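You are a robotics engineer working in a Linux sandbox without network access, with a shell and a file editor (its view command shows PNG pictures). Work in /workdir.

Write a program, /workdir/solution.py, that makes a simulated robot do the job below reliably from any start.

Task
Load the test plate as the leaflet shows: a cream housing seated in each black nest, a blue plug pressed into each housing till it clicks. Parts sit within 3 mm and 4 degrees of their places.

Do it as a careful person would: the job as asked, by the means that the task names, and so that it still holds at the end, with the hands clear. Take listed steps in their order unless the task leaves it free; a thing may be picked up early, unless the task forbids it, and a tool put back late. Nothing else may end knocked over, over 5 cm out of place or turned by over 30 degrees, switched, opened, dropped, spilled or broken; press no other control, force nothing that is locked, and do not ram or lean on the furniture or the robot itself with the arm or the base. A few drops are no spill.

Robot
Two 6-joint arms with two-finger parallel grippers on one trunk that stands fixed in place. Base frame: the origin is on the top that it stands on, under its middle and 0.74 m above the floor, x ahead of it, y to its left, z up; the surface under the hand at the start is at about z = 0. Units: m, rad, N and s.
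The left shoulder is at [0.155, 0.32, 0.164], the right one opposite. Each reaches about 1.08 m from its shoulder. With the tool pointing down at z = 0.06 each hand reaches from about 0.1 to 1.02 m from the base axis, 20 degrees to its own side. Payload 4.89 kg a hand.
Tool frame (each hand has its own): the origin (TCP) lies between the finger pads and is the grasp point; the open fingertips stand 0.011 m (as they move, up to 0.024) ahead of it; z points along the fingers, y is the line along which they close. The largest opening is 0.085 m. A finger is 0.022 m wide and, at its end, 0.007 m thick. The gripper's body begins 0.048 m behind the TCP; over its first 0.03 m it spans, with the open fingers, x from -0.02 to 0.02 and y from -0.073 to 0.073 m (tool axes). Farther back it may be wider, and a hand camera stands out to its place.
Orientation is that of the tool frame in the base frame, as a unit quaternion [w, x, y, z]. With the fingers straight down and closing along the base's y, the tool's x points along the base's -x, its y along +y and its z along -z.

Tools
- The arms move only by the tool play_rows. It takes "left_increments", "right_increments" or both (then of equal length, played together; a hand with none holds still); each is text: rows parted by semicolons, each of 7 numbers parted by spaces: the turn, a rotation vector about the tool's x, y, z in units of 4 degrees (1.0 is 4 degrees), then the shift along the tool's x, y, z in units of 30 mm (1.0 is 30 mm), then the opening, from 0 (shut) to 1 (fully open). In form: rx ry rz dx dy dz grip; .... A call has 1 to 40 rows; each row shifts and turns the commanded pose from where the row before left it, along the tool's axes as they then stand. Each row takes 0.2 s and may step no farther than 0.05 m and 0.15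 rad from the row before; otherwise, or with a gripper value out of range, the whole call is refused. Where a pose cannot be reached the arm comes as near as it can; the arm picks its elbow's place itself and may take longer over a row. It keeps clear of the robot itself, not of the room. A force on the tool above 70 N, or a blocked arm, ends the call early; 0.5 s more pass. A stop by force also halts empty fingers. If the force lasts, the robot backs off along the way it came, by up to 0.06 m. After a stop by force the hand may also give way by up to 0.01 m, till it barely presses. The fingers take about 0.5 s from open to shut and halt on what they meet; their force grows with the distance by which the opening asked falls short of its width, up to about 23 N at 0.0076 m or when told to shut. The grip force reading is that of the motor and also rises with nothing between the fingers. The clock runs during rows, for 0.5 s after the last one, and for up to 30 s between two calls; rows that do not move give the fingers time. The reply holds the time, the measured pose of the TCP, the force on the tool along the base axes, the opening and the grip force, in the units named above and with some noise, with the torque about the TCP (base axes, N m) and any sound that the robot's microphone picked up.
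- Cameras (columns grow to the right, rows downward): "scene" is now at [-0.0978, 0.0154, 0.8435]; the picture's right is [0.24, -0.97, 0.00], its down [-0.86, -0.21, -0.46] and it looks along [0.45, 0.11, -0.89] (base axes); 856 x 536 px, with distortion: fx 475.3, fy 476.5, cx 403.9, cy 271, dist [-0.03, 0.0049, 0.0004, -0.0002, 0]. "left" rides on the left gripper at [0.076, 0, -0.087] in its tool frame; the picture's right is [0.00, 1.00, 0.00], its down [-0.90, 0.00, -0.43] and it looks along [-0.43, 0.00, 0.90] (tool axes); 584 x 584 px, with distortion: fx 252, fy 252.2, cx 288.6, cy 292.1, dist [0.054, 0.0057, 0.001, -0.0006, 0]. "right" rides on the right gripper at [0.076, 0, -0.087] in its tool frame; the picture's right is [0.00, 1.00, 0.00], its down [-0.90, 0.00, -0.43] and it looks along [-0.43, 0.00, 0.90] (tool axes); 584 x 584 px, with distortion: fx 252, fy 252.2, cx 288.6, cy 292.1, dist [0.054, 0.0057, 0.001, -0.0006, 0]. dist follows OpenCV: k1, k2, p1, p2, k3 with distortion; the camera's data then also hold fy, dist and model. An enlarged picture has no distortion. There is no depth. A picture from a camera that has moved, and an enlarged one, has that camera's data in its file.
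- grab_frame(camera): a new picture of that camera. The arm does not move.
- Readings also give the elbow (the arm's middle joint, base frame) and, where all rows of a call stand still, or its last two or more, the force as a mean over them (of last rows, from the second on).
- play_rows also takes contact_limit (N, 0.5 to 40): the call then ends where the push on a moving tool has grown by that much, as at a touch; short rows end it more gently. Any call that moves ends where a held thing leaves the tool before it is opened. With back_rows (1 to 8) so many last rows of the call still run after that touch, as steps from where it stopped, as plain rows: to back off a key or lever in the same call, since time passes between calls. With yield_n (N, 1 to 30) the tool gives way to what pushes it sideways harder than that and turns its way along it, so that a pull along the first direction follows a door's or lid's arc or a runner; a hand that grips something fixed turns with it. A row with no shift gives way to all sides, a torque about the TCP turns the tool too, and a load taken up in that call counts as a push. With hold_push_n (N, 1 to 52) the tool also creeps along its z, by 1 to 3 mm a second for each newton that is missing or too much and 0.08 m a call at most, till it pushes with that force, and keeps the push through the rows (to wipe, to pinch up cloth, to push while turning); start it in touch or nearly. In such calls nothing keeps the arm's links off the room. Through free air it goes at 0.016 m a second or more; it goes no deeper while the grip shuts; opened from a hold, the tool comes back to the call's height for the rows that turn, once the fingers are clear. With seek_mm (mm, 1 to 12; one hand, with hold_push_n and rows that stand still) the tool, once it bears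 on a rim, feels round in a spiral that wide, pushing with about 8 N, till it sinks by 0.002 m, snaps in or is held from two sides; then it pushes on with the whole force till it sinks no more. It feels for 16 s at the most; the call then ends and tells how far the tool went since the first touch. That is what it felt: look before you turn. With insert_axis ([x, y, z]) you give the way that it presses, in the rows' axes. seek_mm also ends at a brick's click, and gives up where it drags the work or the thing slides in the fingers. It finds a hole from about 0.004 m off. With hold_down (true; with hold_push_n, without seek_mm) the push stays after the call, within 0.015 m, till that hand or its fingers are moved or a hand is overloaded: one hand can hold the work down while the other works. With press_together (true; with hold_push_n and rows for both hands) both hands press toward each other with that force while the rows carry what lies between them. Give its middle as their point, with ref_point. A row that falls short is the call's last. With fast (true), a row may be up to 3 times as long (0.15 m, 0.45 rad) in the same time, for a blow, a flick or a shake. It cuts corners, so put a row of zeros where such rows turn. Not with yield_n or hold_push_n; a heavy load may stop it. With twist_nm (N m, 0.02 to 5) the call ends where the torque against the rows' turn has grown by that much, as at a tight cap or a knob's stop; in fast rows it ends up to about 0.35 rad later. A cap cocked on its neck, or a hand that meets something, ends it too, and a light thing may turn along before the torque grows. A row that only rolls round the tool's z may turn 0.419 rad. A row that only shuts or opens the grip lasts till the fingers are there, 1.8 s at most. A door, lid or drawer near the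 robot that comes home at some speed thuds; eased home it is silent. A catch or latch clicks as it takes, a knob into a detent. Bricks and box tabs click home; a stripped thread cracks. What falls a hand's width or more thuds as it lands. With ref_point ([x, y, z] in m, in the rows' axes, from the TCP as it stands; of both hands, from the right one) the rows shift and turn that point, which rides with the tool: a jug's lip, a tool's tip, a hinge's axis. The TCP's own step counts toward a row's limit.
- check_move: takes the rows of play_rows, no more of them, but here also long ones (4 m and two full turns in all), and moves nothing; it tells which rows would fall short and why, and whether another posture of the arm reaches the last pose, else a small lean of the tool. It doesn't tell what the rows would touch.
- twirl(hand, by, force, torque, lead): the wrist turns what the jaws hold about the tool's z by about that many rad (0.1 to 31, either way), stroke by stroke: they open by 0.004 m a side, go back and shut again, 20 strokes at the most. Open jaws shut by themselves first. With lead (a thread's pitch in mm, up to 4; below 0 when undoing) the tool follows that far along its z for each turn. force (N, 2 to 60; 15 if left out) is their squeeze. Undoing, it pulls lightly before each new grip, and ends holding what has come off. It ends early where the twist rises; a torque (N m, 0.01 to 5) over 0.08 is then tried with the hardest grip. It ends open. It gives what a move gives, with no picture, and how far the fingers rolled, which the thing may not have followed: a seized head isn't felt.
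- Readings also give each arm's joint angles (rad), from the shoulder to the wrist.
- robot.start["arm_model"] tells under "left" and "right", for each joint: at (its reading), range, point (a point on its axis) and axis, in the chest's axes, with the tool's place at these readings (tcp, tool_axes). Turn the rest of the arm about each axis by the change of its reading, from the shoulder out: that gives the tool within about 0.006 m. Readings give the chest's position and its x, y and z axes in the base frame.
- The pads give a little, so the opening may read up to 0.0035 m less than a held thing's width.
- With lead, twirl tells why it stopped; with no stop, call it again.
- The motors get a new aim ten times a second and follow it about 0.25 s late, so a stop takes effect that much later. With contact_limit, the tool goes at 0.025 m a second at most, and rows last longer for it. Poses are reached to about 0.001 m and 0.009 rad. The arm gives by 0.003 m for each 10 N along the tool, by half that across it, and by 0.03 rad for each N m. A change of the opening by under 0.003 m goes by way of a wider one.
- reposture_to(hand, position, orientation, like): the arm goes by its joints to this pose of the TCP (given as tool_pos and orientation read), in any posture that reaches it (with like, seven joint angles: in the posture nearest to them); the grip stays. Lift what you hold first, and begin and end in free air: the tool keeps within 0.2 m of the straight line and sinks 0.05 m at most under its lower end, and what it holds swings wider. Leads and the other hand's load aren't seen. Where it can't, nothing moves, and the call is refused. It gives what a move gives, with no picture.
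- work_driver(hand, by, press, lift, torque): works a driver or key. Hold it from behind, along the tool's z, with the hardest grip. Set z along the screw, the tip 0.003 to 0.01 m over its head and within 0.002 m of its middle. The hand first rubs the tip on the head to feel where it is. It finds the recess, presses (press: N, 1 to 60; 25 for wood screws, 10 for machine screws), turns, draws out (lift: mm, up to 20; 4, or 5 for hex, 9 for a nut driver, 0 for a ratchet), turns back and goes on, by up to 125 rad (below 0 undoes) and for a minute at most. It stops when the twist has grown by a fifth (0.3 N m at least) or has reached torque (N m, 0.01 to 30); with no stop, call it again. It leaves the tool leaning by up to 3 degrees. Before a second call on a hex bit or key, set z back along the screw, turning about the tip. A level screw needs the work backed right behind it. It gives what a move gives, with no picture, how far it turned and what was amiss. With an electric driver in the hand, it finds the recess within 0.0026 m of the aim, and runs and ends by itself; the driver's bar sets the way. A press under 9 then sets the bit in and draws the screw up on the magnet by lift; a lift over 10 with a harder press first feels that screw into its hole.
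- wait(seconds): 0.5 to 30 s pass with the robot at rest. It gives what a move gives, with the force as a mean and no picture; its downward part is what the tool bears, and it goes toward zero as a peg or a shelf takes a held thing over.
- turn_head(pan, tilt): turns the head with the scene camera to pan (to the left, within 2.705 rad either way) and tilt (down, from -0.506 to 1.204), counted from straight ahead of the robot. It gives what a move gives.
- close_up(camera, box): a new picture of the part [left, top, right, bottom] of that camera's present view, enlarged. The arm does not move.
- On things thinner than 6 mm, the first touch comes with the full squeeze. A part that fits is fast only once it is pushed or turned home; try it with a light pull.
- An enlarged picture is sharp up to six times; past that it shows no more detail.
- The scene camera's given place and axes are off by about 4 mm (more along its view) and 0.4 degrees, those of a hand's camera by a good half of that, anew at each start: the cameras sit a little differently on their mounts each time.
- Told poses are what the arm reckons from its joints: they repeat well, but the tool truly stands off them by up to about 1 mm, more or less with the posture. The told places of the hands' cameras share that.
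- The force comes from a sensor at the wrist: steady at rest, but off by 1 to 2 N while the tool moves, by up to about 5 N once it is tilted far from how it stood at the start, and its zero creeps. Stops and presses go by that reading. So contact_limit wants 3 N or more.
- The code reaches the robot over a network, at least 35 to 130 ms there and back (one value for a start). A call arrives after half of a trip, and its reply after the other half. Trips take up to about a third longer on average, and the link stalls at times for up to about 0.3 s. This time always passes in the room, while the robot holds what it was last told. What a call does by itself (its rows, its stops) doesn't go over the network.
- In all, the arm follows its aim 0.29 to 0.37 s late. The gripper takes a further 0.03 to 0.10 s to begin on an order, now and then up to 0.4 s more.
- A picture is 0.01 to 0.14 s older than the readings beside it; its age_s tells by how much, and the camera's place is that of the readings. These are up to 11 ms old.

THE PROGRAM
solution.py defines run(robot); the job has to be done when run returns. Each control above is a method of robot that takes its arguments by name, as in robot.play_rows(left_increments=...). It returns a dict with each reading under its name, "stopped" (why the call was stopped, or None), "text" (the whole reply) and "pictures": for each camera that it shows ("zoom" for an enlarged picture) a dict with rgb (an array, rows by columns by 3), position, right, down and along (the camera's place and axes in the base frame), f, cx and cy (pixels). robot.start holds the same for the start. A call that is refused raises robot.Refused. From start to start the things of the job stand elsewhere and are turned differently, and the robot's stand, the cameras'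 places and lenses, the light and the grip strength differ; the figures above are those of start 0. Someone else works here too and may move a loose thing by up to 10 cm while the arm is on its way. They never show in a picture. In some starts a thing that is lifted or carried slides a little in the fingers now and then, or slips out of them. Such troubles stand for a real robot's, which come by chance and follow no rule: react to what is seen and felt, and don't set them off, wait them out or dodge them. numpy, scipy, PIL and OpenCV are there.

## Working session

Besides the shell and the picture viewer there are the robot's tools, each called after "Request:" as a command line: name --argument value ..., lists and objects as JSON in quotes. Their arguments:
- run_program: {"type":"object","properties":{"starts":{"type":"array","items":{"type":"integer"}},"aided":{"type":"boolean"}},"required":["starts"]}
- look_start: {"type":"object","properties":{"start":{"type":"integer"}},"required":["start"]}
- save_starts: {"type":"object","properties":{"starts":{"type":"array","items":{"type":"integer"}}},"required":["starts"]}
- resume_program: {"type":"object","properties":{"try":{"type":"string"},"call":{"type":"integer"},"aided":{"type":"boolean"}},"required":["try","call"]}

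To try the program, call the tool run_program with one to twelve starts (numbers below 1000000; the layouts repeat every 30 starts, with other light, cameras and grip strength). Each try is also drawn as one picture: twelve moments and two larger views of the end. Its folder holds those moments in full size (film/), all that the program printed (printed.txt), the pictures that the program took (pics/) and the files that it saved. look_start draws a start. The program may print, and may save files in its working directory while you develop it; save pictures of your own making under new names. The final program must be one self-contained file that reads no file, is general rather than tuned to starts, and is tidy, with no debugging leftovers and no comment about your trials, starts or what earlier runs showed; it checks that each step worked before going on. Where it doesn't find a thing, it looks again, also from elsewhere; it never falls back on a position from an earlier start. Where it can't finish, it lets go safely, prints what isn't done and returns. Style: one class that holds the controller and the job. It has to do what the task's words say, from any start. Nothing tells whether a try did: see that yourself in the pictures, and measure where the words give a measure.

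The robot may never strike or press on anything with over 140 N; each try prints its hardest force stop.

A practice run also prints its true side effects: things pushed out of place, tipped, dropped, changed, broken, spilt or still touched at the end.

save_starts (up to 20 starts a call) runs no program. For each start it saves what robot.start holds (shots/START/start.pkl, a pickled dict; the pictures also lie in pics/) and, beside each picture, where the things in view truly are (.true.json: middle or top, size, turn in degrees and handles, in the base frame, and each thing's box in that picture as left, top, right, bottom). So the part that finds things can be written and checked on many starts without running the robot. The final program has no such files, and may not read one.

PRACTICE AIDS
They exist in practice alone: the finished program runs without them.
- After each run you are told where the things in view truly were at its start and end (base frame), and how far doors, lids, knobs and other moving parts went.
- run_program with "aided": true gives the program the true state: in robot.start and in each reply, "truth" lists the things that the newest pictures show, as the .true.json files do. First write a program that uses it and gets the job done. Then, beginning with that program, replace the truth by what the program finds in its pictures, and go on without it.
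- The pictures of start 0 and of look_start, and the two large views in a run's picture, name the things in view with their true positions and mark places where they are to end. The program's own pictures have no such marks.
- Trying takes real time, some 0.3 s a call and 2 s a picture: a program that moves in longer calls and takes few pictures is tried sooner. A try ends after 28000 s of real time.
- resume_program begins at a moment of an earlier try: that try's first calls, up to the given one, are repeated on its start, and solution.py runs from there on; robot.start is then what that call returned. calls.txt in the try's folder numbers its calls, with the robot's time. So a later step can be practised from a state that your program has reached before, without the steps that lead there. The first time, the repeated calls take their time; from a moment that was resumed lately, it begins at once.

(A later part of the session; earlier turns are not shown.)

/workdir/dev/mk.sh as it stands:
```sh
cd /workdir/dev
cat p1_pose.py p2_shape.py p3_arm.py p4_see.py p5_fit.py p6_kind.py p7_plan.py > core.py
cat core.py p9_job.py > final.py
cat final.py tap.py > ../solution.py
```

```bash
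cd /workdir; sed -n 1,420p dev/p9_job.py
```

```text
# ---------------------------------------------------------------- the job

UNSEEN_ROOM = [solid([[(0.4, -2, 0), (2, 2, 0.28)], [(0.66, -2, 0), (2, 2, 2)], [(-2, -2, 0), (2, -0.59, 2)]])]
LEVELS = (0, 0.012, 0.031, 0.062, 0.093)
TOUCH = 6
ROUGH = 6 * MM
LEAST_WORTH = 0.18
GOOD_WORTH = 0.4
AWKWARD = 2.4
NO_WAY = 5.0
# A hand's camera shows a seated housing this much farther from its upright than it is.
SEEN_SHORT = 0.6 * MM


class PlateLoader:
    """Finds the plate and the parts, seats three housings and presses a plug into each."""

    def __init__(self, robot):
        self.robot, self.reading = robot, robot.start
        self.random = np.random.default_rng(0)
        self.grip = {hand: 1.0 for hand in SIDE}
        self.mats, self.mounts = {}, {}
        self.fixtures = UNSEEN_ROOM
        self.scenery = []
        self.plate = self.bare = self.allowed = self.last_seen = None
        self.parts = []
        self.held = None
        self.spare = 0.0
        self.surveyed = self.clicked = False

    # ------------------------------------------------------------ moving

    def tool(self, hand):
        w, x, y, z = self.reading[hand + "_orientation"]
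        return pose(Rotation.from_quat([x, y, z, w]).as_matrix(), self.reading[hand + "_tool_pos"])

    def joints(self, hand):
        return np.clip(solve(hand, self.tool(hand))[0], JOINT_LOW + 0.001, JOINT_HIGH - 0.001)

    def postures(self):
        return {hand: self.joints(hand) for hand in SIDE}

    def opening(self, hand):
        return self.reading[hand + "_opening"]

    def play(self, hand, poses, **guards):
        """Takes the tool through the poses. False if a touch that the guards ask for ends the move."""
        for first in range(0, len(poses), 39):
            stretch = np.array([self.tool(hand), *poses[first:first + 39], poses[:first + 39][-1]])
            steps = inverse(stretch[:-1]) @ stretch[1:]
            rows = np.c_[rotation_of(steps) / (4 * DEGREE), steps[:, :3, 3] / 0.03, [self.grip[hand]] * len(steps)]
            text = "; ".join(" ".join(f"{value:.5f}" for value in row) for row in rows)
            self.reading = self.robot.play_rows(**{hand + "_increments": text}, **guards)
            stopped = self.reading["stopped"]
            self.clicked |= "snap" in self.reading["text"]
            self.check_hold()
            if stopped and (not guards or "its limit" in stopped or "blocked" in stopped):
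                raise RuntimeError(stopped)
            if stopped:
                return False
        return True

    def check_hold(self):
        held, stopped = self.held, self.reading["stopped"] or ""
        if held and (self.opening(held.hand) < held.width - 8 * MM or "left the tool" in stopped):
            self.held, held.part.pose = None, self.tool(held.hand) @ held.pose
            self.lose(held.part)
            raise RuntimeError(f"the {held.part.kind.name} has slipped out")

    def line(self, hand, goal, step=0.02, **guards):
        return self.play(hand, straight(self.tool(hand), goal, step), **guards)

    def set_grip(self, hand, opening):
        if self.grip[hand] != opening / WIDEST:
            self.grip[hand] = opening / WIDEST
            self.play(hand, [self.tool(hand)])

    def room(self, *without):
        """All that an arm must keep off, apart from the bench and the other arm."""
        without += (self.held.part,) if self.held else ()
        return TRUNK + self.fixtures + obstacles_of(
            [part for part in self.parts if all(part is not other for other in without)])

    def other_arm(self, hand, balls):
        """The other arm as obstacles, with less room round it where this one stands that close already."""
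        other = OTHER[hand]
        gap = clearance(hand, self.joints(hand), balls, arm_rods(other, self.joints(other), self.spare))[0]
        return arm_rods(other, self.joints(other), self.spare + np.clip(gap - 5 * MM, -0.06, 0))

    def travel(self, hand, goal):
        """Takes the arm to a posture by a free way; a part is carried low and gently."""
        balls = gripper_balls(self.opening(hand))
        loaded = self.held and self.held.hand == hand
        if loaded:
            balls = np.vstack([balls, carried(self.held.part.kind.balls, self.held.pose)])
        obstacles = self.room() + [floor(0.025)] + self.other_arm(hand, balls)
        way = route(hand, self.joints(hand), goal, lambda joints: clearance(hand, joints, balls, obstacles),
                    12 if loaded else -1.5, self.random)
        if way is None:
            raise RuntimeError(f"no free way for the {hand} arm")
        step, poses = 0.025 if loaded else 0.04, []
        for start, end in zip(way, way[1:]):
            fine = forward(hand, [start, *sweep(start, end, 0.004)])[0]
            distance, angle = apart(fine[:-1], fine[1:])
            run = np.cumsum(np.maximum(distance / step, angle / 0.13))
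            marks = np.searchsorted(run, np.linspace(0, run[-1], int(run[-1]) + 2)[1:-1])
            poses += [*fine[marks + 1], fine[-1], fine[-1]]
        self.play(hand, poses)
        if apart(self.tool(hand), poses[-1])[0] > 0.015:
            self.spare = min(self.spare + 0.01, 0.03)
            raise RuntimeError(f"the {hand} arm fell short")

    def stands_in(self, hand, posture):
        return np.abs(self.joints(hand) - posture).max() < 0.03

    def park(self, hand, posture):
        if not self.stands_in(hand, posture):
            self.travel(hand, posture)

    def make_way(self, hand, postures):
        """Parks the other arm; where this hand's arm hinders that, it rises first."""
        other = OTHER[hand]
        try:
            self.park(other, postures[other])
        except RuntimeError:
            self.park(hand, hanging(hand, self.joints(hand)[0], 0.27, 0.62))
            self.park(other, postures[other])

    def back_off(self, hand, distance):
        """Draws the open hand back along its own axis, as far as it is free to."""
        poses = straight(self.tool(hand), self.tool(hand) @ shift(z=-distance), 0.015)
        balls = gripper_balls(self.opening(hand))
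        gaps = clearance(hand, solve(hand, poses), balls, TRUNK + self.fixtures + self.other_arm(hand, balls))
        count = np.argmax(np.r_[gaps, -1] < min(gaps[0], 0) - MM)
        self.play(hand, poses[:count])

    # ------------------------------------------------------------ looking

    def view_of(self, camera, picture):
        """A picture as a view without the robot, unless that is far behind a held part.

        A hand's camera is placed by the sight of its own fingers.
        """
        view = make_view(picture, self.mats.get(camera, MAT))
        if camera in SIDE:
            tool = self.tool(camera)
            mount = self.mounts.setdefault(camera, Record(eye=place(inverse(tool), view.eye), agreement=0.6))
            if mount.agreement < 0.78 and self.opening(camera) > WIDEST - MM:
                self.mounts[camera] = max(mount, find_mount(view, tool), key=lambda mount: mount.agreement)
            view.eye = place(tool, self.mounts[camera].eye)
        solids = [points for hand in SIDE for points in robot_solids(hand, self.tool(hand), self.opening(hand))]
        return masked(view, [points for points in solids if not self.held or length(points - view.eye).min() < 0.16])

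    def look(self, camera):
        self.reading = self.robot.wait(seconds=0.5)
        picture = self.robot.grab_frame(camera=camera)["pictures"][camera]
        mat = mat_colour(picture["rgb"])
        if mat is not None:
            self.mats[camera] = mat
        return self.view_of(camera, picture)

    def zoom(self, camera, view, points):
        """An enlarged view of some points in the camera's present view."""
        pixels, _ = project(view, points)
        box = np.clip([pixels.min(0) - 12, pixels.max(0) + 12], 0, view.clear.shape[::-1])
        reply = self.robot.close_up(camera=camera, box=box.astype(int).ravel().tolist())
        return self.view_of(camera, reply["pictures"]["zoom"])

    def cost_with_glare(self, plan):
        """A hand whose camera burns the picture out sees the housings badly, so the other is preferred."""
        return plan.cost + 5 * max(self.mats.get(plan.hand, MAT)[2] - 5.05, 0)

    def face(self, point, eyes=()):
        """Brings a hand's camera near a point, away from earlier eyes. Gives that hand, or None."""
        looks = plan_looks(point, eyes, self.room() + [floor(0.06)], self.postures(), self.random)
        if not looks:
            return None
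        look = min(looks, key=self.cost_with_glare)
        self.make_way(look.hand, look.postures)
        self.set_grip(look.hand, WIDEST)
        self.travel(look.hand, look.postures[look.hand])
        return look.hand

    def look_at(self, point, eyes=()):
        """A list with the view of a point from near, or an empty one where no camera gets there."""
        camera = self.face(point, eyes)
        return [self.look(camera)] if camera else []

    def things(self, without=None):
        """All that is known to show in the pictures, as convex solids with their colours."""
        return self.scenery + [(points, part.kind.colour) for part in self.parts if part is not without
                               for points in solids_of(part.kind.model, part.pose)]

    def clear_for(self, view, part, colour="none"):
        """The view without all that stands before a part, and without the other things of a colour."""
        return uncovered(among(view, self.things(part)), middle_of(part), colour)

    def glance(self, hand, *postures):
        """A list with the view from the first of the postures that the arm gets to, or an empty one."""
        for posture in postures:
            with suppress(RuntimeError):
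                self.travel(hand, posture)
                return [self.look(hand)]
        return []

    def look_round(self):
        """First views of the bench. The left shoulder keeps still: it is low enough to hit a housing."""
        for hand in SIDE:
            self.line(hand, shift(z=max(0.4 - self.tool(hand)[2, 3], 0)) @ self.tool(hand), 0.04)
        self.park("right", hanging("right", 0, 0.3, 0.62))
        swing = self.joints("left")[0]
        views = self.glance("left", hanging("left", swing, 0.4, 0.42, 2.9))
        views += self.glance("left", hanging("left", swing, 0.27, 0.62, -QUARTER))
        views.append(self.look("scene"))
        self.park("left", hanging("left", swing, 0.27, 0.62))
        for T in (shift(0.4, 0, 0.42) @ turn(z=2.6), shift(0.27, 0.1, 0.33)):
            views += self.glance("right", *solve("right", [shift(y=-y) @ T @ DOWN for y in (0, 0.05, 0.1, 0.2)]))
        return views

    def map_bench(self, views):
        """Finds the plate, the leaflet and the bare mat. True if the plate shows clearly."""
        self.plate, agreement = find_plate(views)
        leaflet, _ = find_leaflet(views, self.plate)
        mat = np.max([colour_on(BENCH, view, "mat")[0] for view in views], 0) > 0.8
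        mat = ndimage.binary_opening(mat, np.ones((3, 3))) & (BENCH[..., 1] > self.plate[1, 3] - 0.42)
        if not mat.any():
            return False
        low, high = np.percentile(BENCH[mat], [0.2, 99.8], axis=0)
        self.allowed = ((BENCH > low - 0.01) & (BENCH < high + 0.01)).all(2)
        self.bare = mat & (BENCH[..., 1] > self.plate[1, 3] - 0.34)
        self.fixtures = fixtures_of(self.plate, leaflet, max(high[0] - 0.02, self.plate[0, 3] + 0.3))
        self.scenery = [(solids_of(BOARD, leaflet)[0], "cream blue")]
        self.scenery += [(upright, "") for upright in solids_of(PLATE, self.plate)[4::4]]
        self.last_seen = self.plate[:3, 3]
        return agreement > 0.4

    def missing(self):
        return [kind for kind in (HOUSINGS, PLUGS) if sum(part.kind is kind for part in self.parts) < 3]

    def is_over_plate(self, spot):
        x, y, _ = place(inverse(self.plate), spot)
        return -0.15 < x < 0.09 and abs(y) < 0.19

    def levels_at(self, spot):
        """The heights on which a part may lie near a spot: the bench, the plate, a nest or a seated housing."""
        piled = any(part.nest is not None and length((middle_of(part) - spot)[:2]) < 0.09 for part in self.parts)
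        return LEVELS[:5 if piled else 3 if self.is_over_plate(spot) else 1]

    def unknown_spots(self, kind, views):
        """Where the views show a kind's colour that no known thing accounts for, the clearest first."""
        views = [masked(view, [points for points, _ in self.things()]) for view in views]
        spots = [(spot, score) for level in LEVELS for spot, score in likely_spots(kind, views, self.allowed, level)
                 if level in self.levels_at(spot)]
        return sorted(spots, key=lambda pair: -pair[1])

    def find_parts(self, views, puzzles=None):
        """Adds the parts that the views show and that aren't known yet.

        With a list of puzzles, a part may lie any way up; the list gathers the spots tried for that.
        """
        for kind in self.missing():
            tried = []
            while kind in self.missing() and len(tried) < (8 if puzzles is None else 3):
                spot, score = next((pair for pair in self.unknown_spots(kind, views)
                                    if not count_near(pair[0], tried, 0.8 * kind.reach + 0.01)), (None, 0))
                if spot is None:
                    break
                tried.append(spot)
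                views, levels = [among(view, self.things()) for view in views], self.levels_at(spot)
                found = identify(kind, kind.rests, spot, levels, views, kind.reach, UP if puzzles is None else None)
                puzzling = found[1] < GOOD_WORTH and score > 0.45
                if puzzling and puzzles is not None and count_near(spot, puzzles, 0.07) < 3:
                    puzzles.append(spot)
                    found = better(found, identify(kind, kind.tumbles, spot, levels, views, kind.reach))
                balls = carried(kind.balls, found[0])
                others = obstacles_of([part for part in self.parts if kind is PLUGS or part.kind is kind])
                if found[1] > LEAST_WORTH and room_gaps(balls[:, :3], 0.3 * balls[:, 3], others).min() > 0:
                    self.parts.append(new_part(kind, found[0], ROUGH))

    def survey(self):
        """Maps the bench and finds the parts; the plate is then measured from near."""
        views = self.look_round()
        self.map_bench(views)
        self.find_parts(views)
        for _ in range(3):
            views += self.look_at(place(self.plate, (0.03, 0, 0.03)))
            self.surveyed = self.map_bench(views)
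            if self.surveyed:
                return
        raise RuntimeError("the plate can't be made out")

    def search_parts(self):
        """Looks over the bench, outward from where a part was last seen, till all six are known."""
        if self.last_seen is None:
            return
        spots = [self.plate[:3, 3] + (x, y, 0) for x in (-0.27, -0.05, 0.14) for y in (-0.3, -0.1, 0.1, 0.3)]
        views, puzzles = [], []
        for spot in [self.last_seen, *sorted(spots, key=lambda spot: length(spot - self.last_seen))]:
            if self.missing():
                spot = (*spot[:2], 0.08 if HOUSINGS in self.missing() else 0.02)
                views = views[-1:] or self.look_at(spot)
                views += self.look_at(spot, [view.eye for view in views])
                if views:
                    self.find_parts(views, puzzles)
        self.last_seen = None

    def lose(self, part):
        """Forgets a part, which may have fallen and may have knocked others."""
        self.parts = [other for other in self.parts if other is not part]
        self.last_seen = part.pose[:3, 3]
        for other in self.parts:
            if part.kind is HOUSINGS and length((other.pose - part.pose)[:2, 3]) < 0.2:
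                other.margin = ROUGH

    def locate(self, part, view, reaches, enough):
        """The part's pose in a view: as it was thought to lie, else any way up within the reaches."""
        kind, views, spot = part.kind, [among(view, self.things(part))], middle_of(part)
        found, levels = refit(kind, part.pose, views), self.levels_at(spot)
        for reach in reaches:
            if found[1] < enough:
                found = better(found, identify(kind, kind.rests, spot, levels, views, reach, part.pose[:3, 2]))
        if found[1] < enough / 2:
            found = better(found, identify(kind, kind.tumbles, spot, levels, views, reaches[0]))
        if found[1] < LEAST_WORTH:
            self.lose(part)
            raise RuntimeError(f"the {kind.name} isn't where it was")
        return spun_like(found[0], part.pose) if kind is PLUGS else found[0]

    def settle_plug(self, plug, view):
        """A plug's size tells its distance only roughly: slides it along the line of sight onto what it lies on."""
        if angle_between(plug.pose[:3, 2], UP) < 4 * DEGREE:
            plug.pose = spun_like(shift(*plug.pose[:3, 3]), plug.pose)
        lowest, middle = place(plug.pose, PLUG.points)[:, 2].min(), middle_of(plug)
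        down = (middle - view.eye) / (view.eye - middle)[2]
        falls = [lowest - top for top in PLATE_TOPS
                 if plate_top(place(inverse(self.plate), middle + down * (lowest - top))) == top]
        fall = min(falls, key=abs, default=0)
        plug.pose = shift(*down * (fall - MM if fall < 0.013 else 5 * MM)) @ plug.pose

    def find_again(self, part, camera):
        """Measures a part anew from near, unless it is hidden; it may have been moved or may have toppled."""
        view = self.look(camera)
        if shown_share(part.kind.model, part.pose, self.clear_for(view, part)) < 0.3:
            return
        part.pose, part.margin = self.locate(part, view, (part.kind.reach, 0.11), GOOD_WORTH), MM
        if part.kind is HOUSINGS:
            part.pose, _ = polish(HOUSING, part.pose, self.clear_for(view, part), LOOSE, part.pose)
        else:
            close = self.zoom(camera, view, place(part.pose, 2 * PLUG.points - PLUG.middle))
            part.pose = self.locate(part, close, (0.008,), 0.7)
            self.settle_plug(part, close)

    def look_over(self, parts):
        """Looks from near at the parts that are only roughly known. False if there was none."""
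        rough = [part for part in parts if part.margin == ROUGH]
        for part in rough:
            part.margin = MM
            camera = self.face(middle_of(part))
            if camera and (part.nest is None or not self.is_in_place(part, self.look(camera))):
                self.find_again(part, camera)
                self.claim(part)
        return bool(rough)

    def claim(self, part):
        """Counts a part as placed if it is found sitting in an open place; a plug must have clicked there."""
        for kind, nest in self.open_places():
            if kind is part.kind and (kind is HOUSINGS or part.clicked):
                aim = self.place_of(kind, nest)
                distance, angle = apart(spun_like(part.pose, aim) if kind is PLUGS else part.pose, aim)
                if distance < kind.leeway and angle < 5 * DEGREE:
                    part.nest = nest

    # ------------------------------------------------------------ choosing

    def loose(self, kind=None):
        return [part for part in self.parts if part.nest is None and (kind is None or part.kind is kind)]

    def home(self, kind, nest):
        return next((part for part in self.parts if part.kind is kind and part.nest == nest), None)

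    def open_nests(self, kind):
        return [nest for nest in range(3) if not self.home(kind, nest)]

    def open_places(self):
        """The places still to fill, in the leaflet's order: (kind of part, nest)."""
        return [(kind, nest) for kind in (HOUSINGS, PLUGS) for nest in self.open_nests(kind)]

    def place_of(self, kind, nest):
        housing = self.home(HOUSINGS, nest)
        seat = housing.pose if housing else self.plate @ SEATS[nest]
        return seat @ PORT if kind is PLUGS else seat

    def in_the_way(self, kind, nest):
        """The loose parts that lie where a part is to go."""
        balls = carried(kind.balls, self.place_of(kind, nest))
        return [part for part in self.loose()
                if room_gaps(balls[:, :3], balls[:, 3], obstacles_of([part])).min() < 2 * MM]

    def moves_now(self, part, goals):
        return sorted(plan_moves(part, goals, self.room(part), self.postures()), key=self.cost_with_glare)

    def cost_later(self, part, nests):
        """What it will cost to bring a part to its next place once some more nests are loaded, with room to spare."""
        waiting = [shift(z=0.01) @ self.place_of(part.kind, nest) for nest in self.open_nests(part.kind)
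                   if part.kind is PLUGS or nest not in nests]
        done = [new_part(other.kind, other.pose, 5 * MM) for other in self.parts if other.nest is not None]
        done += [new_part(HOUSINGS, self.place_of(HOUSINGS, nest), 5 * MM) for nest in nests]
        postures = self.postures()
        for hand, nest in itertools.product(SIDE, nests):
            over = solve(hand, shift(z=0.1) @ self.place_of(HOUSINGS, nest) @ DOWN)[0]
            postures[hand] = postures[hand] if np.isnan(over).any() else over
        moves = plan_moves(part, waiting[:1] if part.kind is HOUSINGS else waiting[-1:],
                           TRUNK + self.fixtures + obstacles_of(done), postures)
        return moves[0].cost if moves else NO_WAY

    def free_stands(self, part, stands):
        """Poses on bare mat, clear of all things and of the low shoulders, the nearest to the plate first."""
        spare = ndimage.distance_transform_edt(self.bare) * CELL
        spots = BENCH[::5, ::5][spare[::5, ::5] > 0.03]
        spots = spots[np.min([length((spots - shoulder_of(hand))[:, :2]) for hand in SIDE], 0) > 0.29]
```

```bash
cd /workdir; sed -n 421,1100p dev/p9_job.py
```

```text
        room, poses = self.room(part), [part.pose]
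        for spot in spots[np.argsort(length(spots - self.plate[:3, 3]))]:
            for T in shift(*spot) @ stands:
                balls = carried(part.kind.balls, T)
                cells = (balls[:, 1::-1] - BENCH[0, 0, 1::-1]).T / CELL
                if (all(length(T[:3, 3] - other[:3, 3]) > 0.07 or apart(T, other)[1] > 0.1 for other in poses)
                        and (ndimage.map_coordinates(spare, cells, order=0) > balls[:, 3] + 0.008).all()
                        and room_gaps(balls[:, :3], balls[:, 3], room).min() > 0.025):
                    poses.append(T)
        return poses[1:101]

    def plan_setting_down(self, part):
        """A move that stands a part where it can be taken at any time, or that leads on to a better stand."""
        kind, nests = part.kind, self.open_nests(HOUSINGS)
        upright = angle_between(part.pose[:3, 2], UP) < 0.3
        moves = self.moves_now(part, self.free_stands(part, kind.stands[0]))
        for move in moves[:25]:
            if self.cost_later(new_part(kind, move.goal), nests if kind is PLUGS else nests[:-1]) < AWKWARD - 0.6:
                return move
        if upright or moves:
            return None if upright else moves[0]
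        for rank in range(1, len(kind.stands)):
            for move in self.moves_now(part, self.free_stands(part, kind.stands[rank]))[:40:2]:
                there = new_part(kind, move.goal)
                if plan_moves(there, shift(*middle_of(there)[:2]) @ np.vstack(kind.stands[:rank]),
                              self.room(part), self.postures()):
                    return move
        return None

    def plan_clearing(self, part):
        """A move that takes away a neighbour which shuts a part in; a housing with its plug stays."""
        goals = self.free_stands(part, np.vstack(part.kind.stands))[::5]
        if self.moves_now(part, goals):
            return None
        for other in self.parts:
            near = other is not part and length(middle_of(other) - middle_of(part)) < 0.16
            movable = other.handled < 4 and (other.nest is None or not self.home(PLUGS, other.nest))
            if near and movable and plan_moves(part, goals, self.room(part, other), self.postures()):
                nest, other.nest = other.nest, None
                move = self.plan_setting_down(other)
                if move:
                    return move
                other.nest = nest
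        return None

    def next_housing(self, nests):
        """The best move that fills the first of the nests, and the parts that hinder it or would be shut in."""
        blocking = self.in_the_way(HOUSINGS, nests[0])
        moves = [move for part in self.loose(HOUSINGS) if all(other is part for other in blocking)
                 for move in self.moves_now(part, [self.place_of(HOUSINGS, nests[0])])[:1]]
        if not moves:
            return None, blocking or self.loose(HOUSINGS)
        later = {id(part): self.cost_later(part, nests if part.kind is PLUGS else nests[:1]) for part in self.loose()}
        best = min(moves, key=lambda move: move.cost - later[id(move.part)])
        best.nest = nests[0]
        return best, [part for part in self.loose() if part is not best.part and later[id(part)] > AWKWARD]

    def next_plug(self, nests):
        """The hardest move of the best sharing out of the plugs among the nests, and the plugs left without one."""
        plugs, moves = self.loose(PLUGS), {}
        costs = np.full((len(nests), len(plugs)), NO_WAY)
        for (row, nest), (column, plug) in itertools.product(enumerate(nests), enumerate(plugs)):
            if all(other is plug for other in self.in_the_way(PLUGS, nest)):
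                for move in self.moves_now(plug, [self.place_of(PLUGS, nest)])[:1]:
                    moves[row, column], costs[row, column], move.nest = move, min(move.cost, NO_WAY - 1), nest
        chosen = [moves[pair] for pair in zip(*linear_sum_assignment(costs)) if pair in moves]
        return (max(chosen, key=lambda move: move.cost, default=None),
                [plug for plug in plugs if all(move.part is not plug for move in chosen)])

    def choose_move(self):
        """The next move: it fills the next place, unless a loose part has to be brought to a better stand first."""
        nests = self.open_nests(HOUSINGS)
        best, hindered = self.next_housing(nests) if nests else self.next_plug(self.open_nests(PLUGS))
        hindered = [part for part in hindered if part.handled < (3 if best else 7)]
        for plan in (self.plan_setting_down, self.plan_clearing):
            for part in sorted(hindered, key=lambda part: part.handled):
                move = plan(part)
                if move:
                    return move
            if self.look_over(hindered):
                return self.choose_move()
        return best

    def plan_pushing(self, part):
        """The push after which a part is easiest to take, else the one that leads to free mat; or None."""
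        kind, room, postures = part.kind, self.room(part), self.postures()
        stands = self.free_stands(part, np.vstack(kind.stands))[::5]
        low, high = BENCH[self.allowed].min(0) + 0.06, BENCH[self.allowed].max(0) - 0.06

        def cost(move):
            onward = plan_moves(new_part(kind, move.goal), stands, room, postures)
            astray = min((apart(stand, move.goal)[0] for stand in stands), default=0)
            return (onward[0].cost if onward else NO_WAY + 10 * astray) + 0.3 * move.cost

        moves = [plan_push(part, turn(z=angle)[:3, 0], room, postures) for angle in np.arange(12) * 30 * DEGREE]
        moves = [move for move in moves if move and ((low < move.goal[:3, 3]) & (move.goal[:3, 3] < high))[:2].all()]
        return min(moves, key=lambda move: cost(move) + 0.3 * self.random.random(), default=None)

    def choose_push(self):
        """A push that frees a part which is in the way, or is needed and can't be taken where it lies; else None."""
        for kind, nest in self.open_places()[:1]:
            for part in sorted(self.in_the_way(kind, nest) or self.loose(kind), key=lambda part: part.handled):
                move = self.plan_pushing(part) if part.handled < 10 else None
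                if move:
                    return move
        return None

    # ------------------------------------------------------------ handling

    def hover_over(self, move):
        part, hand, grasps = move.part, move.hand, move.part.kind.grasps
        self.make_way(hand, move.postures)
        self.set_grip(hand, grasps.opening[move.first])
        self.travel(hand, solve(hand, part.pose @ grasps.tool[move.first] @ shift(z=-part.kind.hover))[0])

    def approach(self, move):
        """Brings the open hand over the part and measures it; gives the move for where it truly lies."""
        part, hand, grasps = move.part, move.hand, move.part.kind.grasps
        for _ in range(4):
            self.hover_over(move)
            expected = part.pose
            self.find_again(part, hand)
            moves = plan_moves(part, [move.goal], self.room(part), self.postures(), [hand], move.first)
            if not moves or (move.nest is None and apart(part.pose, expected)[1] > 0.5):
                break
            moves[0].nest, move = move.nest, moves[0]
            hover = part.pose @ grasps.tool[move.first] @ shift(z=-part.kind.hover)
            distance, angle = apart(self.tool(hand), hover)
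            if distance < 0.02 and angle < 0.2 and self.stands_in(OTHER[hand], move.postures[OTHER[hand]]):
                self.set_grip(hand, grasps.opening[move.first])
                self.line(hand, hover)
                return move
        raise RuntimeError(f"the {part.kind.name} can't be taken as planned")

    def take_hold(self, move):
        """Goes down to the part, grips it and checks the grip by its width."""
        part, hand, grasps = move.part, move.hand, move.part.kind.grasps
        grasp = part.pose @ grasps.tool[move.first]
        free = self.line(hand, grasp, 0.01, contact_limit=TOUCH)
        if apart(self.tool(hand), grasp)[0] > 5 * MM:
            raise RuntimeError(f"the hand doesn't get down to the {part.kind.name}")
        if not free:
            self.line(hand, self.tool(hand) @ shift(z=-2 * MM))
        self.set_grip(hand, 0)
        if abs(self.opening(hand) + MM - grasps.width[move.first]) > 0.07 * grasps.width[move.first] + 2 * MM:
            raise RuntimeError(f"the {part.kind.name} isn't held as it should be")

    def pick(self, move):
        part, hand, grasps = move.part, move.hand, move.part.kind.grasps
        self.take_hold(move)
        self.held = Record(hand=hand, part=part, pose=inverse(grasps.tool[move.second]), width=self.opening(hand),
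                           opening=grasps.opening[move.first], origin=self.tool(hand), lift=move.lift)
        raised = shift(z=0.025) @ part.pose @ grasps.tool[move.first]
        self.play(hand, straight(self.tool(hand), raised, 0.01) + straight(raised, move.lift, 0.015))

    def measure_held(self, view, needed=True):
        """Measures how the part sits in the fingers; it can slide and tip between the pads."""
        held, kind, tool = self.held, self.held.part.kind, self.tool(self.held.hand)
        held.part.pose = start = tool @ held.pose
        T, agreement = fit_in_hand(kind, start, self.clear_for(view, held.part), tool)
        if agreement > 0.5:
            held.part.pose = spun_like(T, start) if kind is PLUGS else T
            held.pose = inverse(tool) @ held.part.pose
        elif needed:
            raise RuntimeError(f"the {kind.name} can't be made out in the hand")

    def measure_plate(self, view):
        """Measures the plate anew, so that the arm's small error is the same for part and nest."""
        view = masked(view, [points for part in self.parts for points in solids_of(part.kind.model, part.pose)])
        T, agreement = fit(PLATE, self.plate, [view], LEVEL, (6, 4, 3, 2, 2, 1.5))
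        if agreement < 0.3 or apart(T, self.plate)[0] > 8 * MM:
            raise RuntimeError("the plate can't be made out")
        self.plate = T
        self.fixtures[0] = solid(PLATE.boxes, T)

    def bring(self, T, step, **guards):
        """Moves the held part straight to a pose."""
        return self.line(self.held.hand, T @ inverse(self.held.pose), step, **guards)

    def ease(self, T):
        """Moves the held part to a pose through what should be free air; at a touch it goes back."""
        outset = self.tool(self.held.hand)
        if not self.bring(T, 0.01, contact_limit=TOUCH):
            self.line(self.held.hand, outset, 0.01)
            raise RuntimeError(f"the {self.held.part.kind.name} has met something")

    def height_over(self, T):
        return (self.tool(self.held.hand) @ self.held.pose)[2, 3] - T[2, 3]

    def seat_housing(self, nest, view):
        """Lowers the housing till it touches; if it stands high, it is measured again and tried a little aside."""
        hand = self.held.hand
        self.measure_held(view)
        self.measure_plate(view)
        seat = self.place_of(HOUSINGS, nest)
        self.ease(shift(z=0.04) @ seat @ shift(x=4 * MM))
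        for x, y in ((0, 0), (-1, 0), (-1, 1.4), (-1, -1.4), (1, 0), (-2, 0)):
            aim = seat @ shift(x * MM, y * MM)
            self.ease(shift(z=0.016) @ aim)
            self.bring(shift(z=-5 * MM) @ aim, 0.003, contact_limit=TOUCH)
            if self.height_over(seat) < 2.5 * MM:
                return
            self.line(hand, shift(z=0.01) @ self.tool(hand))
            self.measure_held(self.look(hand))
        raise RuntimeError("the housing doesn't go into its nest")

    def press_plug(self, nest, view):
        """Lines the plug up with the housing's port and presses till it clicks, feeling round if it doesn't."""
        hand, plug, housing = self.held.hand, self.held.part, self.home(HOUSINGS, nest)
        plug.pose = self.tool(hand) @ self.held.pose
        if not self.is_in_place(housing, view):
            raise RuntimeError("the housing has left its place")
        points = np.vstack([place(T, 1.5 * PLUG.points) for T in (plug.pose, housing.pose @ PORT)])
        close = self.zoom(hand, view, points)
        self.measure_held(close)
        housing.pose, _ = fit(HOUSING, housing.pose, [self.clear_for(close, housing, HOUSINGS.colour)],
                              (1e-4, 1e-4, 0.003, 0.002, 0.002, 1e-5), (2, 1.5, 1, 1))
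        port = spun_like(housing.pose @ PORT, plug.pose)
        self.ease(shift(z=0.03) @ port)
        self.ease(shift(z=0.013) @ port)
        self.clicked = False
        self.bring(shift(z=-8 * MM) @ port, 0.002, contact_limit=16)
        if not self.clicked:
            axis = (self.tool(hand)[:3, :3].T @ -port[:3, 2]).round(4).tolist()
            self.play(hand, [self.tool(hand)] * 8, hold_push_n=20, seek_mm=4, insert_axis=axis)
        if not self.clicked:
            raise RuntimeError("the plug hasn't clicked")
        plug.clicked = True

    def measure_placed(self, part, view):
        """Measures a part that sits about in its place. Gives that place, and how well the edges agree."""
        self.measure_plate(view)
        aim = self.plate @ SEATS[part.nest] if part.kind is HOUSINGS else self.place_of(PLUGS, part.nest)
        plain = self.clear_for(view, part, part.kind.colour)
        starts = [aim @ shift(x * MM, y * MM) @ turn(z=yaw * DEGREE)
                  for x, y, yaw in block((0,), (0, -3, 3), (0, -4, 4)) + block((-2.5, 2.5), (0,), (0,))]
        part.pose, agreement = best_of(fit(part.kind.model, T, [plain], SEATED, FINE) for T in starts)
        return aim, agreement

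    def is_in_place(self, part, view):
        """Measures a part against its place. It counts as loose again if it is off, or fits much better elsewhere."""
        kind, plain = part.kind, self.clear_for(view, part, part.kind.colour)
        aim, agreement = self.measure_placed(part, view)
        distance, angle = apart(part.pose, aim)
        off = distance > kind.leeway or (kind is HOUSINGS and angle > 5 * DEGREE)
        if kind is HOUSINGS and agreement < 0.48:
            rival, _ = refit(kind, aim, [among(view, self.things(part))])
            rival, its_agreement = polish(HOUSING, rival, plain, LOOSE, aim)
            distance, angle = apart(rival @ shift(*HOUSING.middle), aim @ shift(*HOUSING.middle))
            off |= its_agreement > 1.25 * agreement and (distance > 8 * MM or angle > 9 * DEGREE)
        if off or agreement < 0.2 or colour_shares(kind, part.pose, plain)[0] < kind.cover:
            part.nest, part.margin = None, ROUGH
        return part.nest is not None

    def let_go(self):
        held, self.held = self.held, None
        held.part.pose, held.part.margin = self.tool(held.hand) @ held.pose, MM
        held.part.handled += 1
        self.set_grip(held.hand, held.opening)
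        self.back_off(held.hand, held.part.kind.hover)

    def put(self, move):
        """Carries the held part to its nest or its new stand, lets go and looks whether it stays there."""
        part, hand = move.part, move.hand
        self.travel(hand, solve(hand, move.hover)[0])
        view = self.look(hand)
        if move.nest is None:
            self.measure_held(view, needed=False)
            goal = spun_like(move.goal, part.pose) if part.kind is PLUGS else move.goal
            self.ease(shift(z=0.012) @ goal)
            self.bring(shift(z=-6 * MM) @ goal, 0.003, contact_limit=4)
        elif part.kind is HOUSINGS:
            self.seat_housing(move.nest, view)
        else:
            self.press_plug(move.nest, view)
        self.let_go()
        part.nest, part.doubts = move.nest, dict.fromkeys(SIDE, 0.0)
        if move.nest is None:
            self.find_again(part, hand)
        elif not self.is_in_place(part, self.look(hand)):
            raise RuntimeError(f"the {part.kind.name} hasn't stayed in its place")

    def push(self, move):
        """Pushes a part along with the shut fingers, as far as it goes easily, and looks where it has got to."""
        part, hand, tool = move.pushed, move.hand, move.part.kind.grasps.tool[move.first]
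        part.margin, part.handled = ROUGH, part.handled + 1
        self.hover_over(move)
        if self.line(hand, part.pose @ tool, 0.01, contact_limit=TOUCH):
            self.line(hand, move.goal @ tool, 0.01, contact_limit=TOUCH)
            part.pose = self.tool(hand) @ inverse(tool)
        self.back_off(hand, part.kind.hover)
        self.look_over([part])

    def square_up(self, move):
        """Looks at a loaded nest from above; a housing that has shifted in it is led back by its plug."""
        plug, hand, housing = move.part, move.hand, self.home(HOUSINGS, move.part.nest)
        self.hover_over(move)
        for _ in range(3):
            seat, agreement = self.measure_placed(housing, self.look(hand))
            seat = seat @ shift(x=SEEN_SHORT)
            distance, angle = apart(housing.pose, seat)
            if agreement < 0.25 or (distance < 1.4 * MM and angle < 1.5 * DEGREE):
                return
            plug.pose = spun_like(housing.pose @ PORT, plug.pose)
            self.take_hold(move)
            self.line(hand, seat @ inverse(housing.pose) @ self.tool(hand), 0.002, contact_limit=TOUCH)
            self.set_grip(hand, PLUGS.grasps.opening[move.first])
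            self.back_off(hand, PLUGS.hover)

    def distrust(self, move):
        """Makes a failed grasp and those like it dearer."""
        tools = move.part.kind.grasps.tool
        distance, angle = apart(tools, tools[move.first])
        move.part.doubts[move.hand] += 0.5 * ramp(angle + 20 * distance, 0.9, 0) + 0.2 * self.random.random(len(tools))

    def recover(self, hand):
        """After a setback: a part still held goes back to where it was, and the hand comes clear."""
        if self.held:
            if apart(self.tool(hand), self.held.origin)[0] > 0.03:
                self.line(hand, shift(z=0.025) @ self.tool(hand), 0.01, contact_limit=TOUCH)
                self.travel(hand, solve(hand, self.held.lift)[0])
                self.line(hand, shift(z=0.025) @ self.held.origin)
            self.line(hand, shift(z=-3 * MM) @ self.held.origin, 0.004, contact_limit=4)
            self.let_go()
            return
        self.set_grip(hand, min(max(self.opening(hand) + 0.025, self.grip[hand] * WIDEST), WIDEST))
        if self.tool(hand)[2, 3] < 0.24:
            self.back_off(hand, 0.24 - self.tool(hand)[2, 3])

    def next_move(self):
        """The next move; a push where there is none even after closer looks and further searches."""
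        for _ in range(3):
            self.search_parts()
            on_plate = [part for part in self.parts if self.is_over_plate(middle_of(part))]
            self.look_over([part for part in on_plate if part.nest is None] or on_plate)
            move = self.choose_move()
            if move or not (self.look_over(self.parts) or self.missing()):
                break
            self.last_seen = self.plate[:3, 3]
        return move or self.choose_push()

    def load(self):
        """Fills the places one by one; after a setback it tries again, rather with another grasp."""
        for _ in range(24):
            move = None
            try:
                move = self.next_move() if self.open_places() else None
                if move is None:
                    return
                if move.pushed:
                    self.push(move)
                else:
                    move = self.approach(move)
                    self.pick(move)
                    self.put(move)
            except (RuntimeError, self.robot.Refused) as setback:
                print("setback:", setback)
                if move:
                    self.distrust(move)
                    self.recover(move.hand)

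    def inspect(self):
        """Checks each loaded nest once more, as pressing a plug can shift its housing."""
        for plug in filter(None, (self.home(PLUGS, nest) for nest in range(3))):
            for move in self.moves_now(plug, [plug.pose])[:1]:
                try:
                    self.square_up(move)
                except (RuntimeError, self.robot.Refused) as setback:
                    print("setback:", setback)
                    self.recover(move.hand)

    def stand_clear(self):
        """Sets down what is still held, right where it is, and raises both arms."""
        if self.held:
            self.line(self.held.hand, shift(z=-0.3) @ self.tool(self.held.hand), 0.005, contact_limit=4)
            self.let_go()
        for hand in SIDE:
            self.park(hand, parkings(hand, self.joints(hand)[0], self.room())[0])

    def attempt(self, stage):
        """Runs a stage of the job. False if it has to be broken off."""
        try:
            stage()
        except Exception as trouble:
            print("broken off:", trouble)
            return False
        return True

    def work(self):
        """Does the job; where it gets stuck, it stands clear, doubts what it has seen and begins again."""
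        for _ in range(3):
            if (self.surveyed or self.attempt(self.survey)) and self.attempt(self.load):
                self.attempt(self.inspect)
            self.attempt(self.stand_clear)
            if not self.open_places():
                return
            for part in self.loose():
                part.margin, part.handled = ROUGH, 0
        for kind, nest in self.open_places():
            print(f"not done: no {kind.name} in nest {nest + 1}")


def run(robot):
    PlateLoader(robot).work()
```

```bash
cd /workdir; cat dev/p7_plan.py
```

```text
# ---------------------------------------------------------------- planning

EIGHTHS = np.arange(8) * np.pi / 4
LEANS = np.array([turn(z=way) @ turn(y=lean) @ turn(z=roll)
                  for lean, way, roll in block((0.1, 0.35, 0.65), EIGHTHS, EIGHTHS)])


def floor(height):
    return solid([[(-2, -2, -1), (2, 2, height)]])


def obstacles_of(parts):
    return [solid(part.kind.boxes, part.pose, part.margin) for part in parts]


def new_part(kind, T, margin=0.0):
    """margin: how far off the pose may be; doubts: added to the cost of grasps that have failed."""
    return Record(kind=kind, pose=T, margin=margin, nest=None, clicked=False, handled=0,
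                  doubts=dict.fromkeys(SIDE, 0.0))


def middle_of(part):
    return place(part.pose, part.kind.model.middle)


def fixtures_of(plate, leaflet, wall):
    """The plate, the leaflet, the walls ahead and to the right, and the next work place with its own leaflet."""
    border = plate[1, 3] - 0.38
    return [solid(PLATE.boxes, plate),
            solid([[(-0.004, -0.22, 0), (0.01, 0.22, 0.308)]], leaflet @ turn(y=np.arctan2(150, 264)), 0.004),
            solid([[(wall, -2, 0), (2, 2, 2)], [(-2, -2, 0), (2, border - 0.73, 2)],
                   [(plate[0, 3] - 0.14, -2, 0), (2, border, 0.14)], [(wall - 0.25, -2, 0), (2, border, 0.28)]])]


def parkings(hand, swing, obstacles):
    """Upright postures out of the other arm's way: as the arm stands, then swung to either side."""
    low, high = free_swings(hand, swing, obstacles)
    others = np.clip([-0.8, -1.6, 0.6, 2.4], min(low + 0.04, swing), max(high - 0.04, swing))
    return [hanging(hand, s, 0.27, 0.62) for s in [swing, *(s for s in dict.fromkeys(others) if abs(s - swing) > 0.1)]]


def access(hand, kind, T, obstacles, swings, wanted=True):
    """What each wanted grasp costs this arm on a part at T (infinite where it fails), with its postures.

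    The open hand has to get in and out along its own axis, and the part has to come up, either
    straight or back along the hand.
    """
    grasps = kind.grasps
    tools = T @ grasps.tool
    lean = angle_between(tools[:, :3, 2], -UP)

    def tested(cost, poses, balls, room):
        alive = np.flatnonzero(np.isfinite(cost))
        joints, cost = solve(hand, poses[alive]), cost.copy()
        joints[(joints[:, 0] < swings[0]) | (joints[:, 0] > swings[1])] = np.nan
        gaps = clearance(hand, joints, balls[alive], room)
        cost[alive] += np.where(gaps > 2 * MM, 0.1 * ramp(gaps, 0.025, 0) ** 2, np.inf)
        return cost

    joints = np.nan_to_num(solve(hand, tools))
    strain = np.maximum(0.25 - np.minimum(joints - JOINT_LOW, JOINT_HIGH - joints), 0).sum(1)
    cost = np.where(wanted & (lean < 63 * DEGREE), 1.2 * lean ** 2 + 0.4 * lean + 2 * strain, np.inf)
    cost = tested(cost, tools, grasps.shut, obstacles + [floor(0)])
    cost = tested(cost, tools, grasps.shut[:, -1:], [solid(kind.boxes, T)])
    for back in np.linspace(0, kind.hover, 4):
        cost = tested(cost, tools @ shift(z=-back), grasps.open, obstacles + [floor(0)])
    cost = tested(cost, shift(z=0.025) @ tools, grasps.shut, obstacles)
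    raised = shift(z=0.025) @ T @ shift(x=kind.backing) @ grasps.tool
    lifts = np.array([shift(z=0.03) @ raised, raised @ shift(z=-0.04), shift(z=0.11) @ tools])
    costs = np.array([tested(cost + 0.1 * number, lift, grasps.loaded, obstacles + [floor(0.02)])
                      for number, lift in enumerate(lifts)])
    return Record(cost=costs.min(0), joints=joints, lifts=lifts[costs.argmin(0), np.arange(len(tools))])


def plan_looks(point, eyes, obstacles, postures, random):
    """For each hand a posture from which its camera sees a point from near, and a parking for the other arm.

    It keeps away from the eyes: the places from which the point has been seen before.
    """
    target = np.array([0.04, 0, 0.22])
    sight = np.linspace(CAMERA[:3, 3], target, 12)[4:8]
    balls = np.vstack([gripper_balls(WIDEST), np.c_[sight, [0.01] * len(sight)]])
    tools = shift(*point) @ LEANS @ DOWN @ shift(*-target)
    looks = []
    for hand, other in OTHER.items():
        joints = solve(hand, tools)
        low, high = free_swings(hand, postures[hand][0], obstacles)
        joints[(joints[:, 0] < low) | (joints[:, 0] > high)] = np.nan
        costs = angle_between(tools[:, :3, 2], -UP) + 0.15 * length(joints - postures[hand])
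        costs += 0.3 * random.random(len(costs))
        for eye in eyes:
            costs += ramp(length((tools @ CAMERA)[:, :3, 3] - eye), 0.15, 0)
        for parking in parkings(other, postures[other][0], obstacles):
            free = np.flatnonzero(clearance(hand, joints, balls, obstacles + arm_rods(other, parking)) > 0.015)
            if len(free):
                best = free[costs[free].argmin()]
                looks.append(Record(hand=hand, cost=costs[best], postures={hand: joints[best], other: parking}))
                break
    return looks


def plan_moves(part, goals, obstacles, postures, hands=SIDE, favoured=-1):
    """Ways to bring a part to one of the goal poses, the cheapest first.

    The obstacles leave the part out; postures tells how both arms stand. A plug may be taken at
    one spin and left at another. The favoured grasp is kept unless another is much better.
    """
    kind, moves = part.kind, []
    own = obstacles_of([part])
    eyes = (part.pose @ kind.grasps.tool @ shift(z=-kind.hover) @ CAMERA)[:, :3, 3]
    hidden_there = room_gaps(np.linspace(eyes, middle_of(part), 14)[:-1], 6 * MM, obstacles).min(0) < 0
    liking = kind.grasps.cost + 0.4 * hidden_there - 0.25 * (np.arange(len(eyes)) == favoured)

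    def by_spin(table):
        return table.reshape(kind.grasps.spins, -1, *table.shape[1:])

    for hand in hands:
        other, present = OTHER[hand], postures[hand]
        before, after = (free_swings(hand, present[0], room) for room in (obstacles + own, obstacles))
        for number, parking in enumerate(parkings(other, postures[other][0], obstacles + own)):
            room = obstacles + arm_rods(other, parking)
            take = access(hand, kind, part.pose, room, before)
            outset = by_spin(take.cost + liking + part.doubts[hand] + 0.05 * length(take.joints - present))
            wanted = np.tile(np.isfinite(outset).any(0), kind.grasps.spins)
            for goal in goals if wanted.any() else []:
                leave = access(hand, kind, goal, room, after, wanted)
                costs = outset[:, None] + by_spin(leave.cost) + 0.15 * (number > 0)
                costs += 0.08 * length(by_spin(take.joints)[:, None] - by_spin(leave.joints))
                *spins, grasp = np.unravel_index(costs.argmin(), costs.shape)
                first, second = np.multiply(spins, costs.shape[2]) + grasp
                if np.isfinite(costs.min()):
                    moves.append(Record(
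                        part=part, goal=goal, nest=None, hand=hand, cost=costs.min(), first=first, second=second,
                        lift=take.lifts[first], hover=leave.lifts[second], pushed=None,
                        postures={hand: leave.joints[second], other: parking}))
            if any(move.hand == hand and move.cost < 0.9 for move in moves):
                break
    return sorted(moves, key=lambda move: move.cost)


def plan_push(part, way, obstacles, postures):
    """The longest push of a part along a level way that has room, or None.

    It is planned as a move of a stand-in whose grasps are the shut fingers, low down just behind the part.
    """
    kind, points = part.kind, place(part.pose, part.kind.model.edges[:, :3])
    spots = (*middle_of(part)[:2], points[:, 2].min() + 0.65 * kind.core) - np.outer(np.arange(60) * 2 * MM, way)
    behind = spots[np.flatnonzero(room_gaps(spots, 0.015, obstacles_of([part])) < 0).max(initial=0)]
    grasps = [pinch((0, 0, 0), inverse(part.pose) @ shift(*behind) @ lean, 0, 0, 0, 2) for lean in LEANS]
    grasps = [grasp for grasp in grasps if fits_round(grasp, kind)]
    if not grasps:
        return None
    stand_in = new_part(Record(**{**vars(kind), "grasps": grasp_table(grasps, kind.balls[:0], 1)}), part.pose)
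    gaps = [room_gaps(points + 0.02 * step * way + 3 * MM * UP, 0, obstacles).min() for step in range(5)]
    for steps in (4, 3, 2):
        if min(gaps[:steps + 1]) > min(gaps[0], 0) - MM:
            for move in plan_moves(stand_in, [shift(*0.02 * steps * way) @ part.pose], obstacles, postures):
                move.pushed = part
                return move
    return None
```

```bash
cd /workdir/dev; sh mk.sh; cmp final.py old/final_042.py; cut -c1-60 ../runs/042_start181/calls.txt | sed -n 150,215p | tr '\n' ';'; ls ../runs/042_start181/pics | grep png | tr '\n' ' '
```

```text
150 397.4 s play_rows;151 400.7 s play_rows;152 401.8 s wait;153 401.9 s grab_frame;154 405.6 s play_rows;155 410.0 s play_rows;156 411.1 s wait;157 411.2 s grab_frame;158 415.4 s play_rows;159 416.6 s wait;160 416.7 s grab_frame;161 423.0 s play_rows;162 425.6 s play_rows;163 426.7 s wait;164 426.8 s grab_frame;165 427.1 s close_up;166 429.0 s play_rows;167 433.2 s play_rows;168 434.6 s play_rows;169 436.8 s play_rows;170 442.3 s play_rows;171 443.4 s wait;172 443.6 s grab_frame;173 444.6 s close_up;174 447.4 s play_rows;175 449.0 s play_rows;176 452.0 s play_rows;177 453.4 s play_rows;178 455.6 s play_rows;179 456.7 s wait;180 456.8 s grab_frame;181 461.6 s play_rows;182 462.7 s wait;183 462.8 s grab_frame;184 463.1 s close_up;185 464.8 s play_rows;186 469.0 s play_rows;187 470.4 s play_rows;188 472.6 s play_rows;189 476.0 s play_rows;190 477.1 s wait;191 477.3 s grab_frame;192 478.2 s close_up;193 480.9 s play_rows;194 482.6 s play_rows;195 486.1 s play_rows;196 487.4 s play_rows;197 489.6 s play_rows;198 490.8 s wait;199 490.9 s grab_frame;200 492.9 s play_rows;201 495.5 s play_rows;202 496.6 s wait;203 496.8 s grab_frame;204 501.0 s play_rows;205 502.1 s wait;206 502.2 s grab_frame;207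 509.5 s play_rows;208 510.6 s wait;209 510.8 s grab_frame;210 516.8 s play_rows;211 517.9 s wait;212 518.1 s grab_frame;213 522.5 s play_rows;214 526.7 s play_rows;215 527.8 s wait;000_left.png 000_right.png 000_scene.png 008_left.png 012_left.png 014_scene.png 019_right.png 023_right.png 027_right.png 034_right.png 048_left.png 052_left.png 058_right.png 063_right.png 072_right.png 080_right.png 086_left.png 094_left.png 102_left.png 107_right.png 115_right.png 123_right.png 129_left.png 130_zoom.png 142_left.png 148_right.png 151_right.png 154_right.png 159_left.png 162_left.png 166_right.png 169_right.png 174_left.png 177_left.png 182_right.png 186_left.png 189_left.png 194_left.png 195_zoom.png 202_left.png 203_zoom.png 211_left.png 214_left.png 215_zoom.png 223_left.png 224_zoom.png 231_left.png 235_left.png 239_left.png 242_left.png 245_left.png 250_right.png 253_right.png 256_right.png 260_left.png 263_left.png 268_right.png 272_left.png 276_left.png 280_right.png 283_right.png 287_left.png 291_left.png 295_right.png 298_right.png 301_right.png 306_left.png 309_left.png 312_left.png 315_left.png 319_right.png 322_right.png 326_right.png 329_right.png 333_left.png 337_right.png 340_right.png 344_right.png 348_right.png 352_right.png 356_left.png 361_left.png 364_left.png 369_left.png 374_left.png 377_left.png 
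```

Request:
run_program --starts '[172,181]' --aided true

```text
start 172: the program ran to its end; ended at 429 s after 176 calls; force stops 0; side effects: none; picture: runs/043_start172/film.png
truly, at the start (base frame, m): valve housing middle [0.108, 0.637, 0.06], turned -81.0 degrees; valve housing middle [0.203, 0.652, 0.06], turned -81.0 degrees; valve housing middle [0.299, 0.667, 0.06], turned -81.0 degrees; test plug middle [0.405, 0.392, 0.013], turned -114.0 degrees; test plug middle [0.121, 0.139, 0.013], turned -38.0 degrees; test plug middle [0.116, 0.261, 0.013], turned 8.0 degrees; retaining cap middle [0.338, -0.023, 0.012], turned 90.0 degrees; retaining cap middle [0.268, -0.023, 0.012], turned 90.0 degrees; plug tray middle [0.278, 0.115, 0.006], turned -90.0 degrees; diaphragm middle [0.338, -0.09, 0.012], turned 90.0 degrees; diaphragm tray middle [0.268, -0.055, 0.005], turned -90.0 degrees; diaphragm middle [0.268, -0.09, 0.012], turned 90.0 degrees; retaining cap middle [0.198, -0.023, 0.012], turned 90.0 degrees; plunger middle [0.338, -0.17, 0.018], turned 90.0 degrees; diaphragm middle [0.198, -0.09, 0.012], turned 90.0 degrees; plunger middle [0.268, -0.17, 0.018], turned 90.0 degrees
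truly, at the end (base frame, m): valve housing middle [0.285, 0.254, 0.083], turned 180.0 degrees; valve housing middle [0.283, 0.475, 0.083], turned -180.0 degrees; valve housing middle [0.284, 0.365, 0.083], turned -180.0 degrees; test plug middle [0.288, 0.475, 0.116], turned -114.0 degrees; test plug middle [0.29, 0.254, 0.116], turned 6.0 degrees; test plug middle [0.289, 0.365, 0.116], turned 56.0 degrees

start 181: the program ran to its end; ended at 430 s after 174 calls; force stops 0; side effects: none; picture: runs/043_start181/film.png
truly, at the start (base frame, m): valve housing middle [0.218, 0.42, 0.06], turned -93.0 degrees; valve housing middle [0.179, 0.219, 0.052], turned -123.0 degrees; valve housing middle [0.412, 0.411, 0.06], turned -93.0 degrees; test plug middle [0.138, -0.071, 0.013], turned 14.0 degrees; test plug middle [0.544, -0.173, 0.013], turned 92.0 degrees; test plug middle [0.187, -0.18, 0.013], turned -99.0 degrees; pocket tray middle [0.315, 0.414, 0.011], turned -93.0 degrees; leaflet middle [0.631, 0.159, 0.133], turned -89.0 degrees; plug tray middle [0.328, -0.135, 0.006], turned -90.0 degrees
truly, at the end (base frame, m): valve housing middle [0.334, 0.115, 0.083], turned 180.0 degrees; valve housing middle [0.334, 0.225, 0.083], turned -180.0 degrees; valve housing middle [0.333, 0.005, 0.083], turned 180.0 degrees; test plug middle [0.339, 0.225, 0.116], turned 79.0 degrees; test plug middle [0.339, 0.115, 0.116], turned 124.0 degrees; test plug middle [0.338, 0.005, 0.116], turned -76.0 degrees
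setback: the housing has slipped out
```

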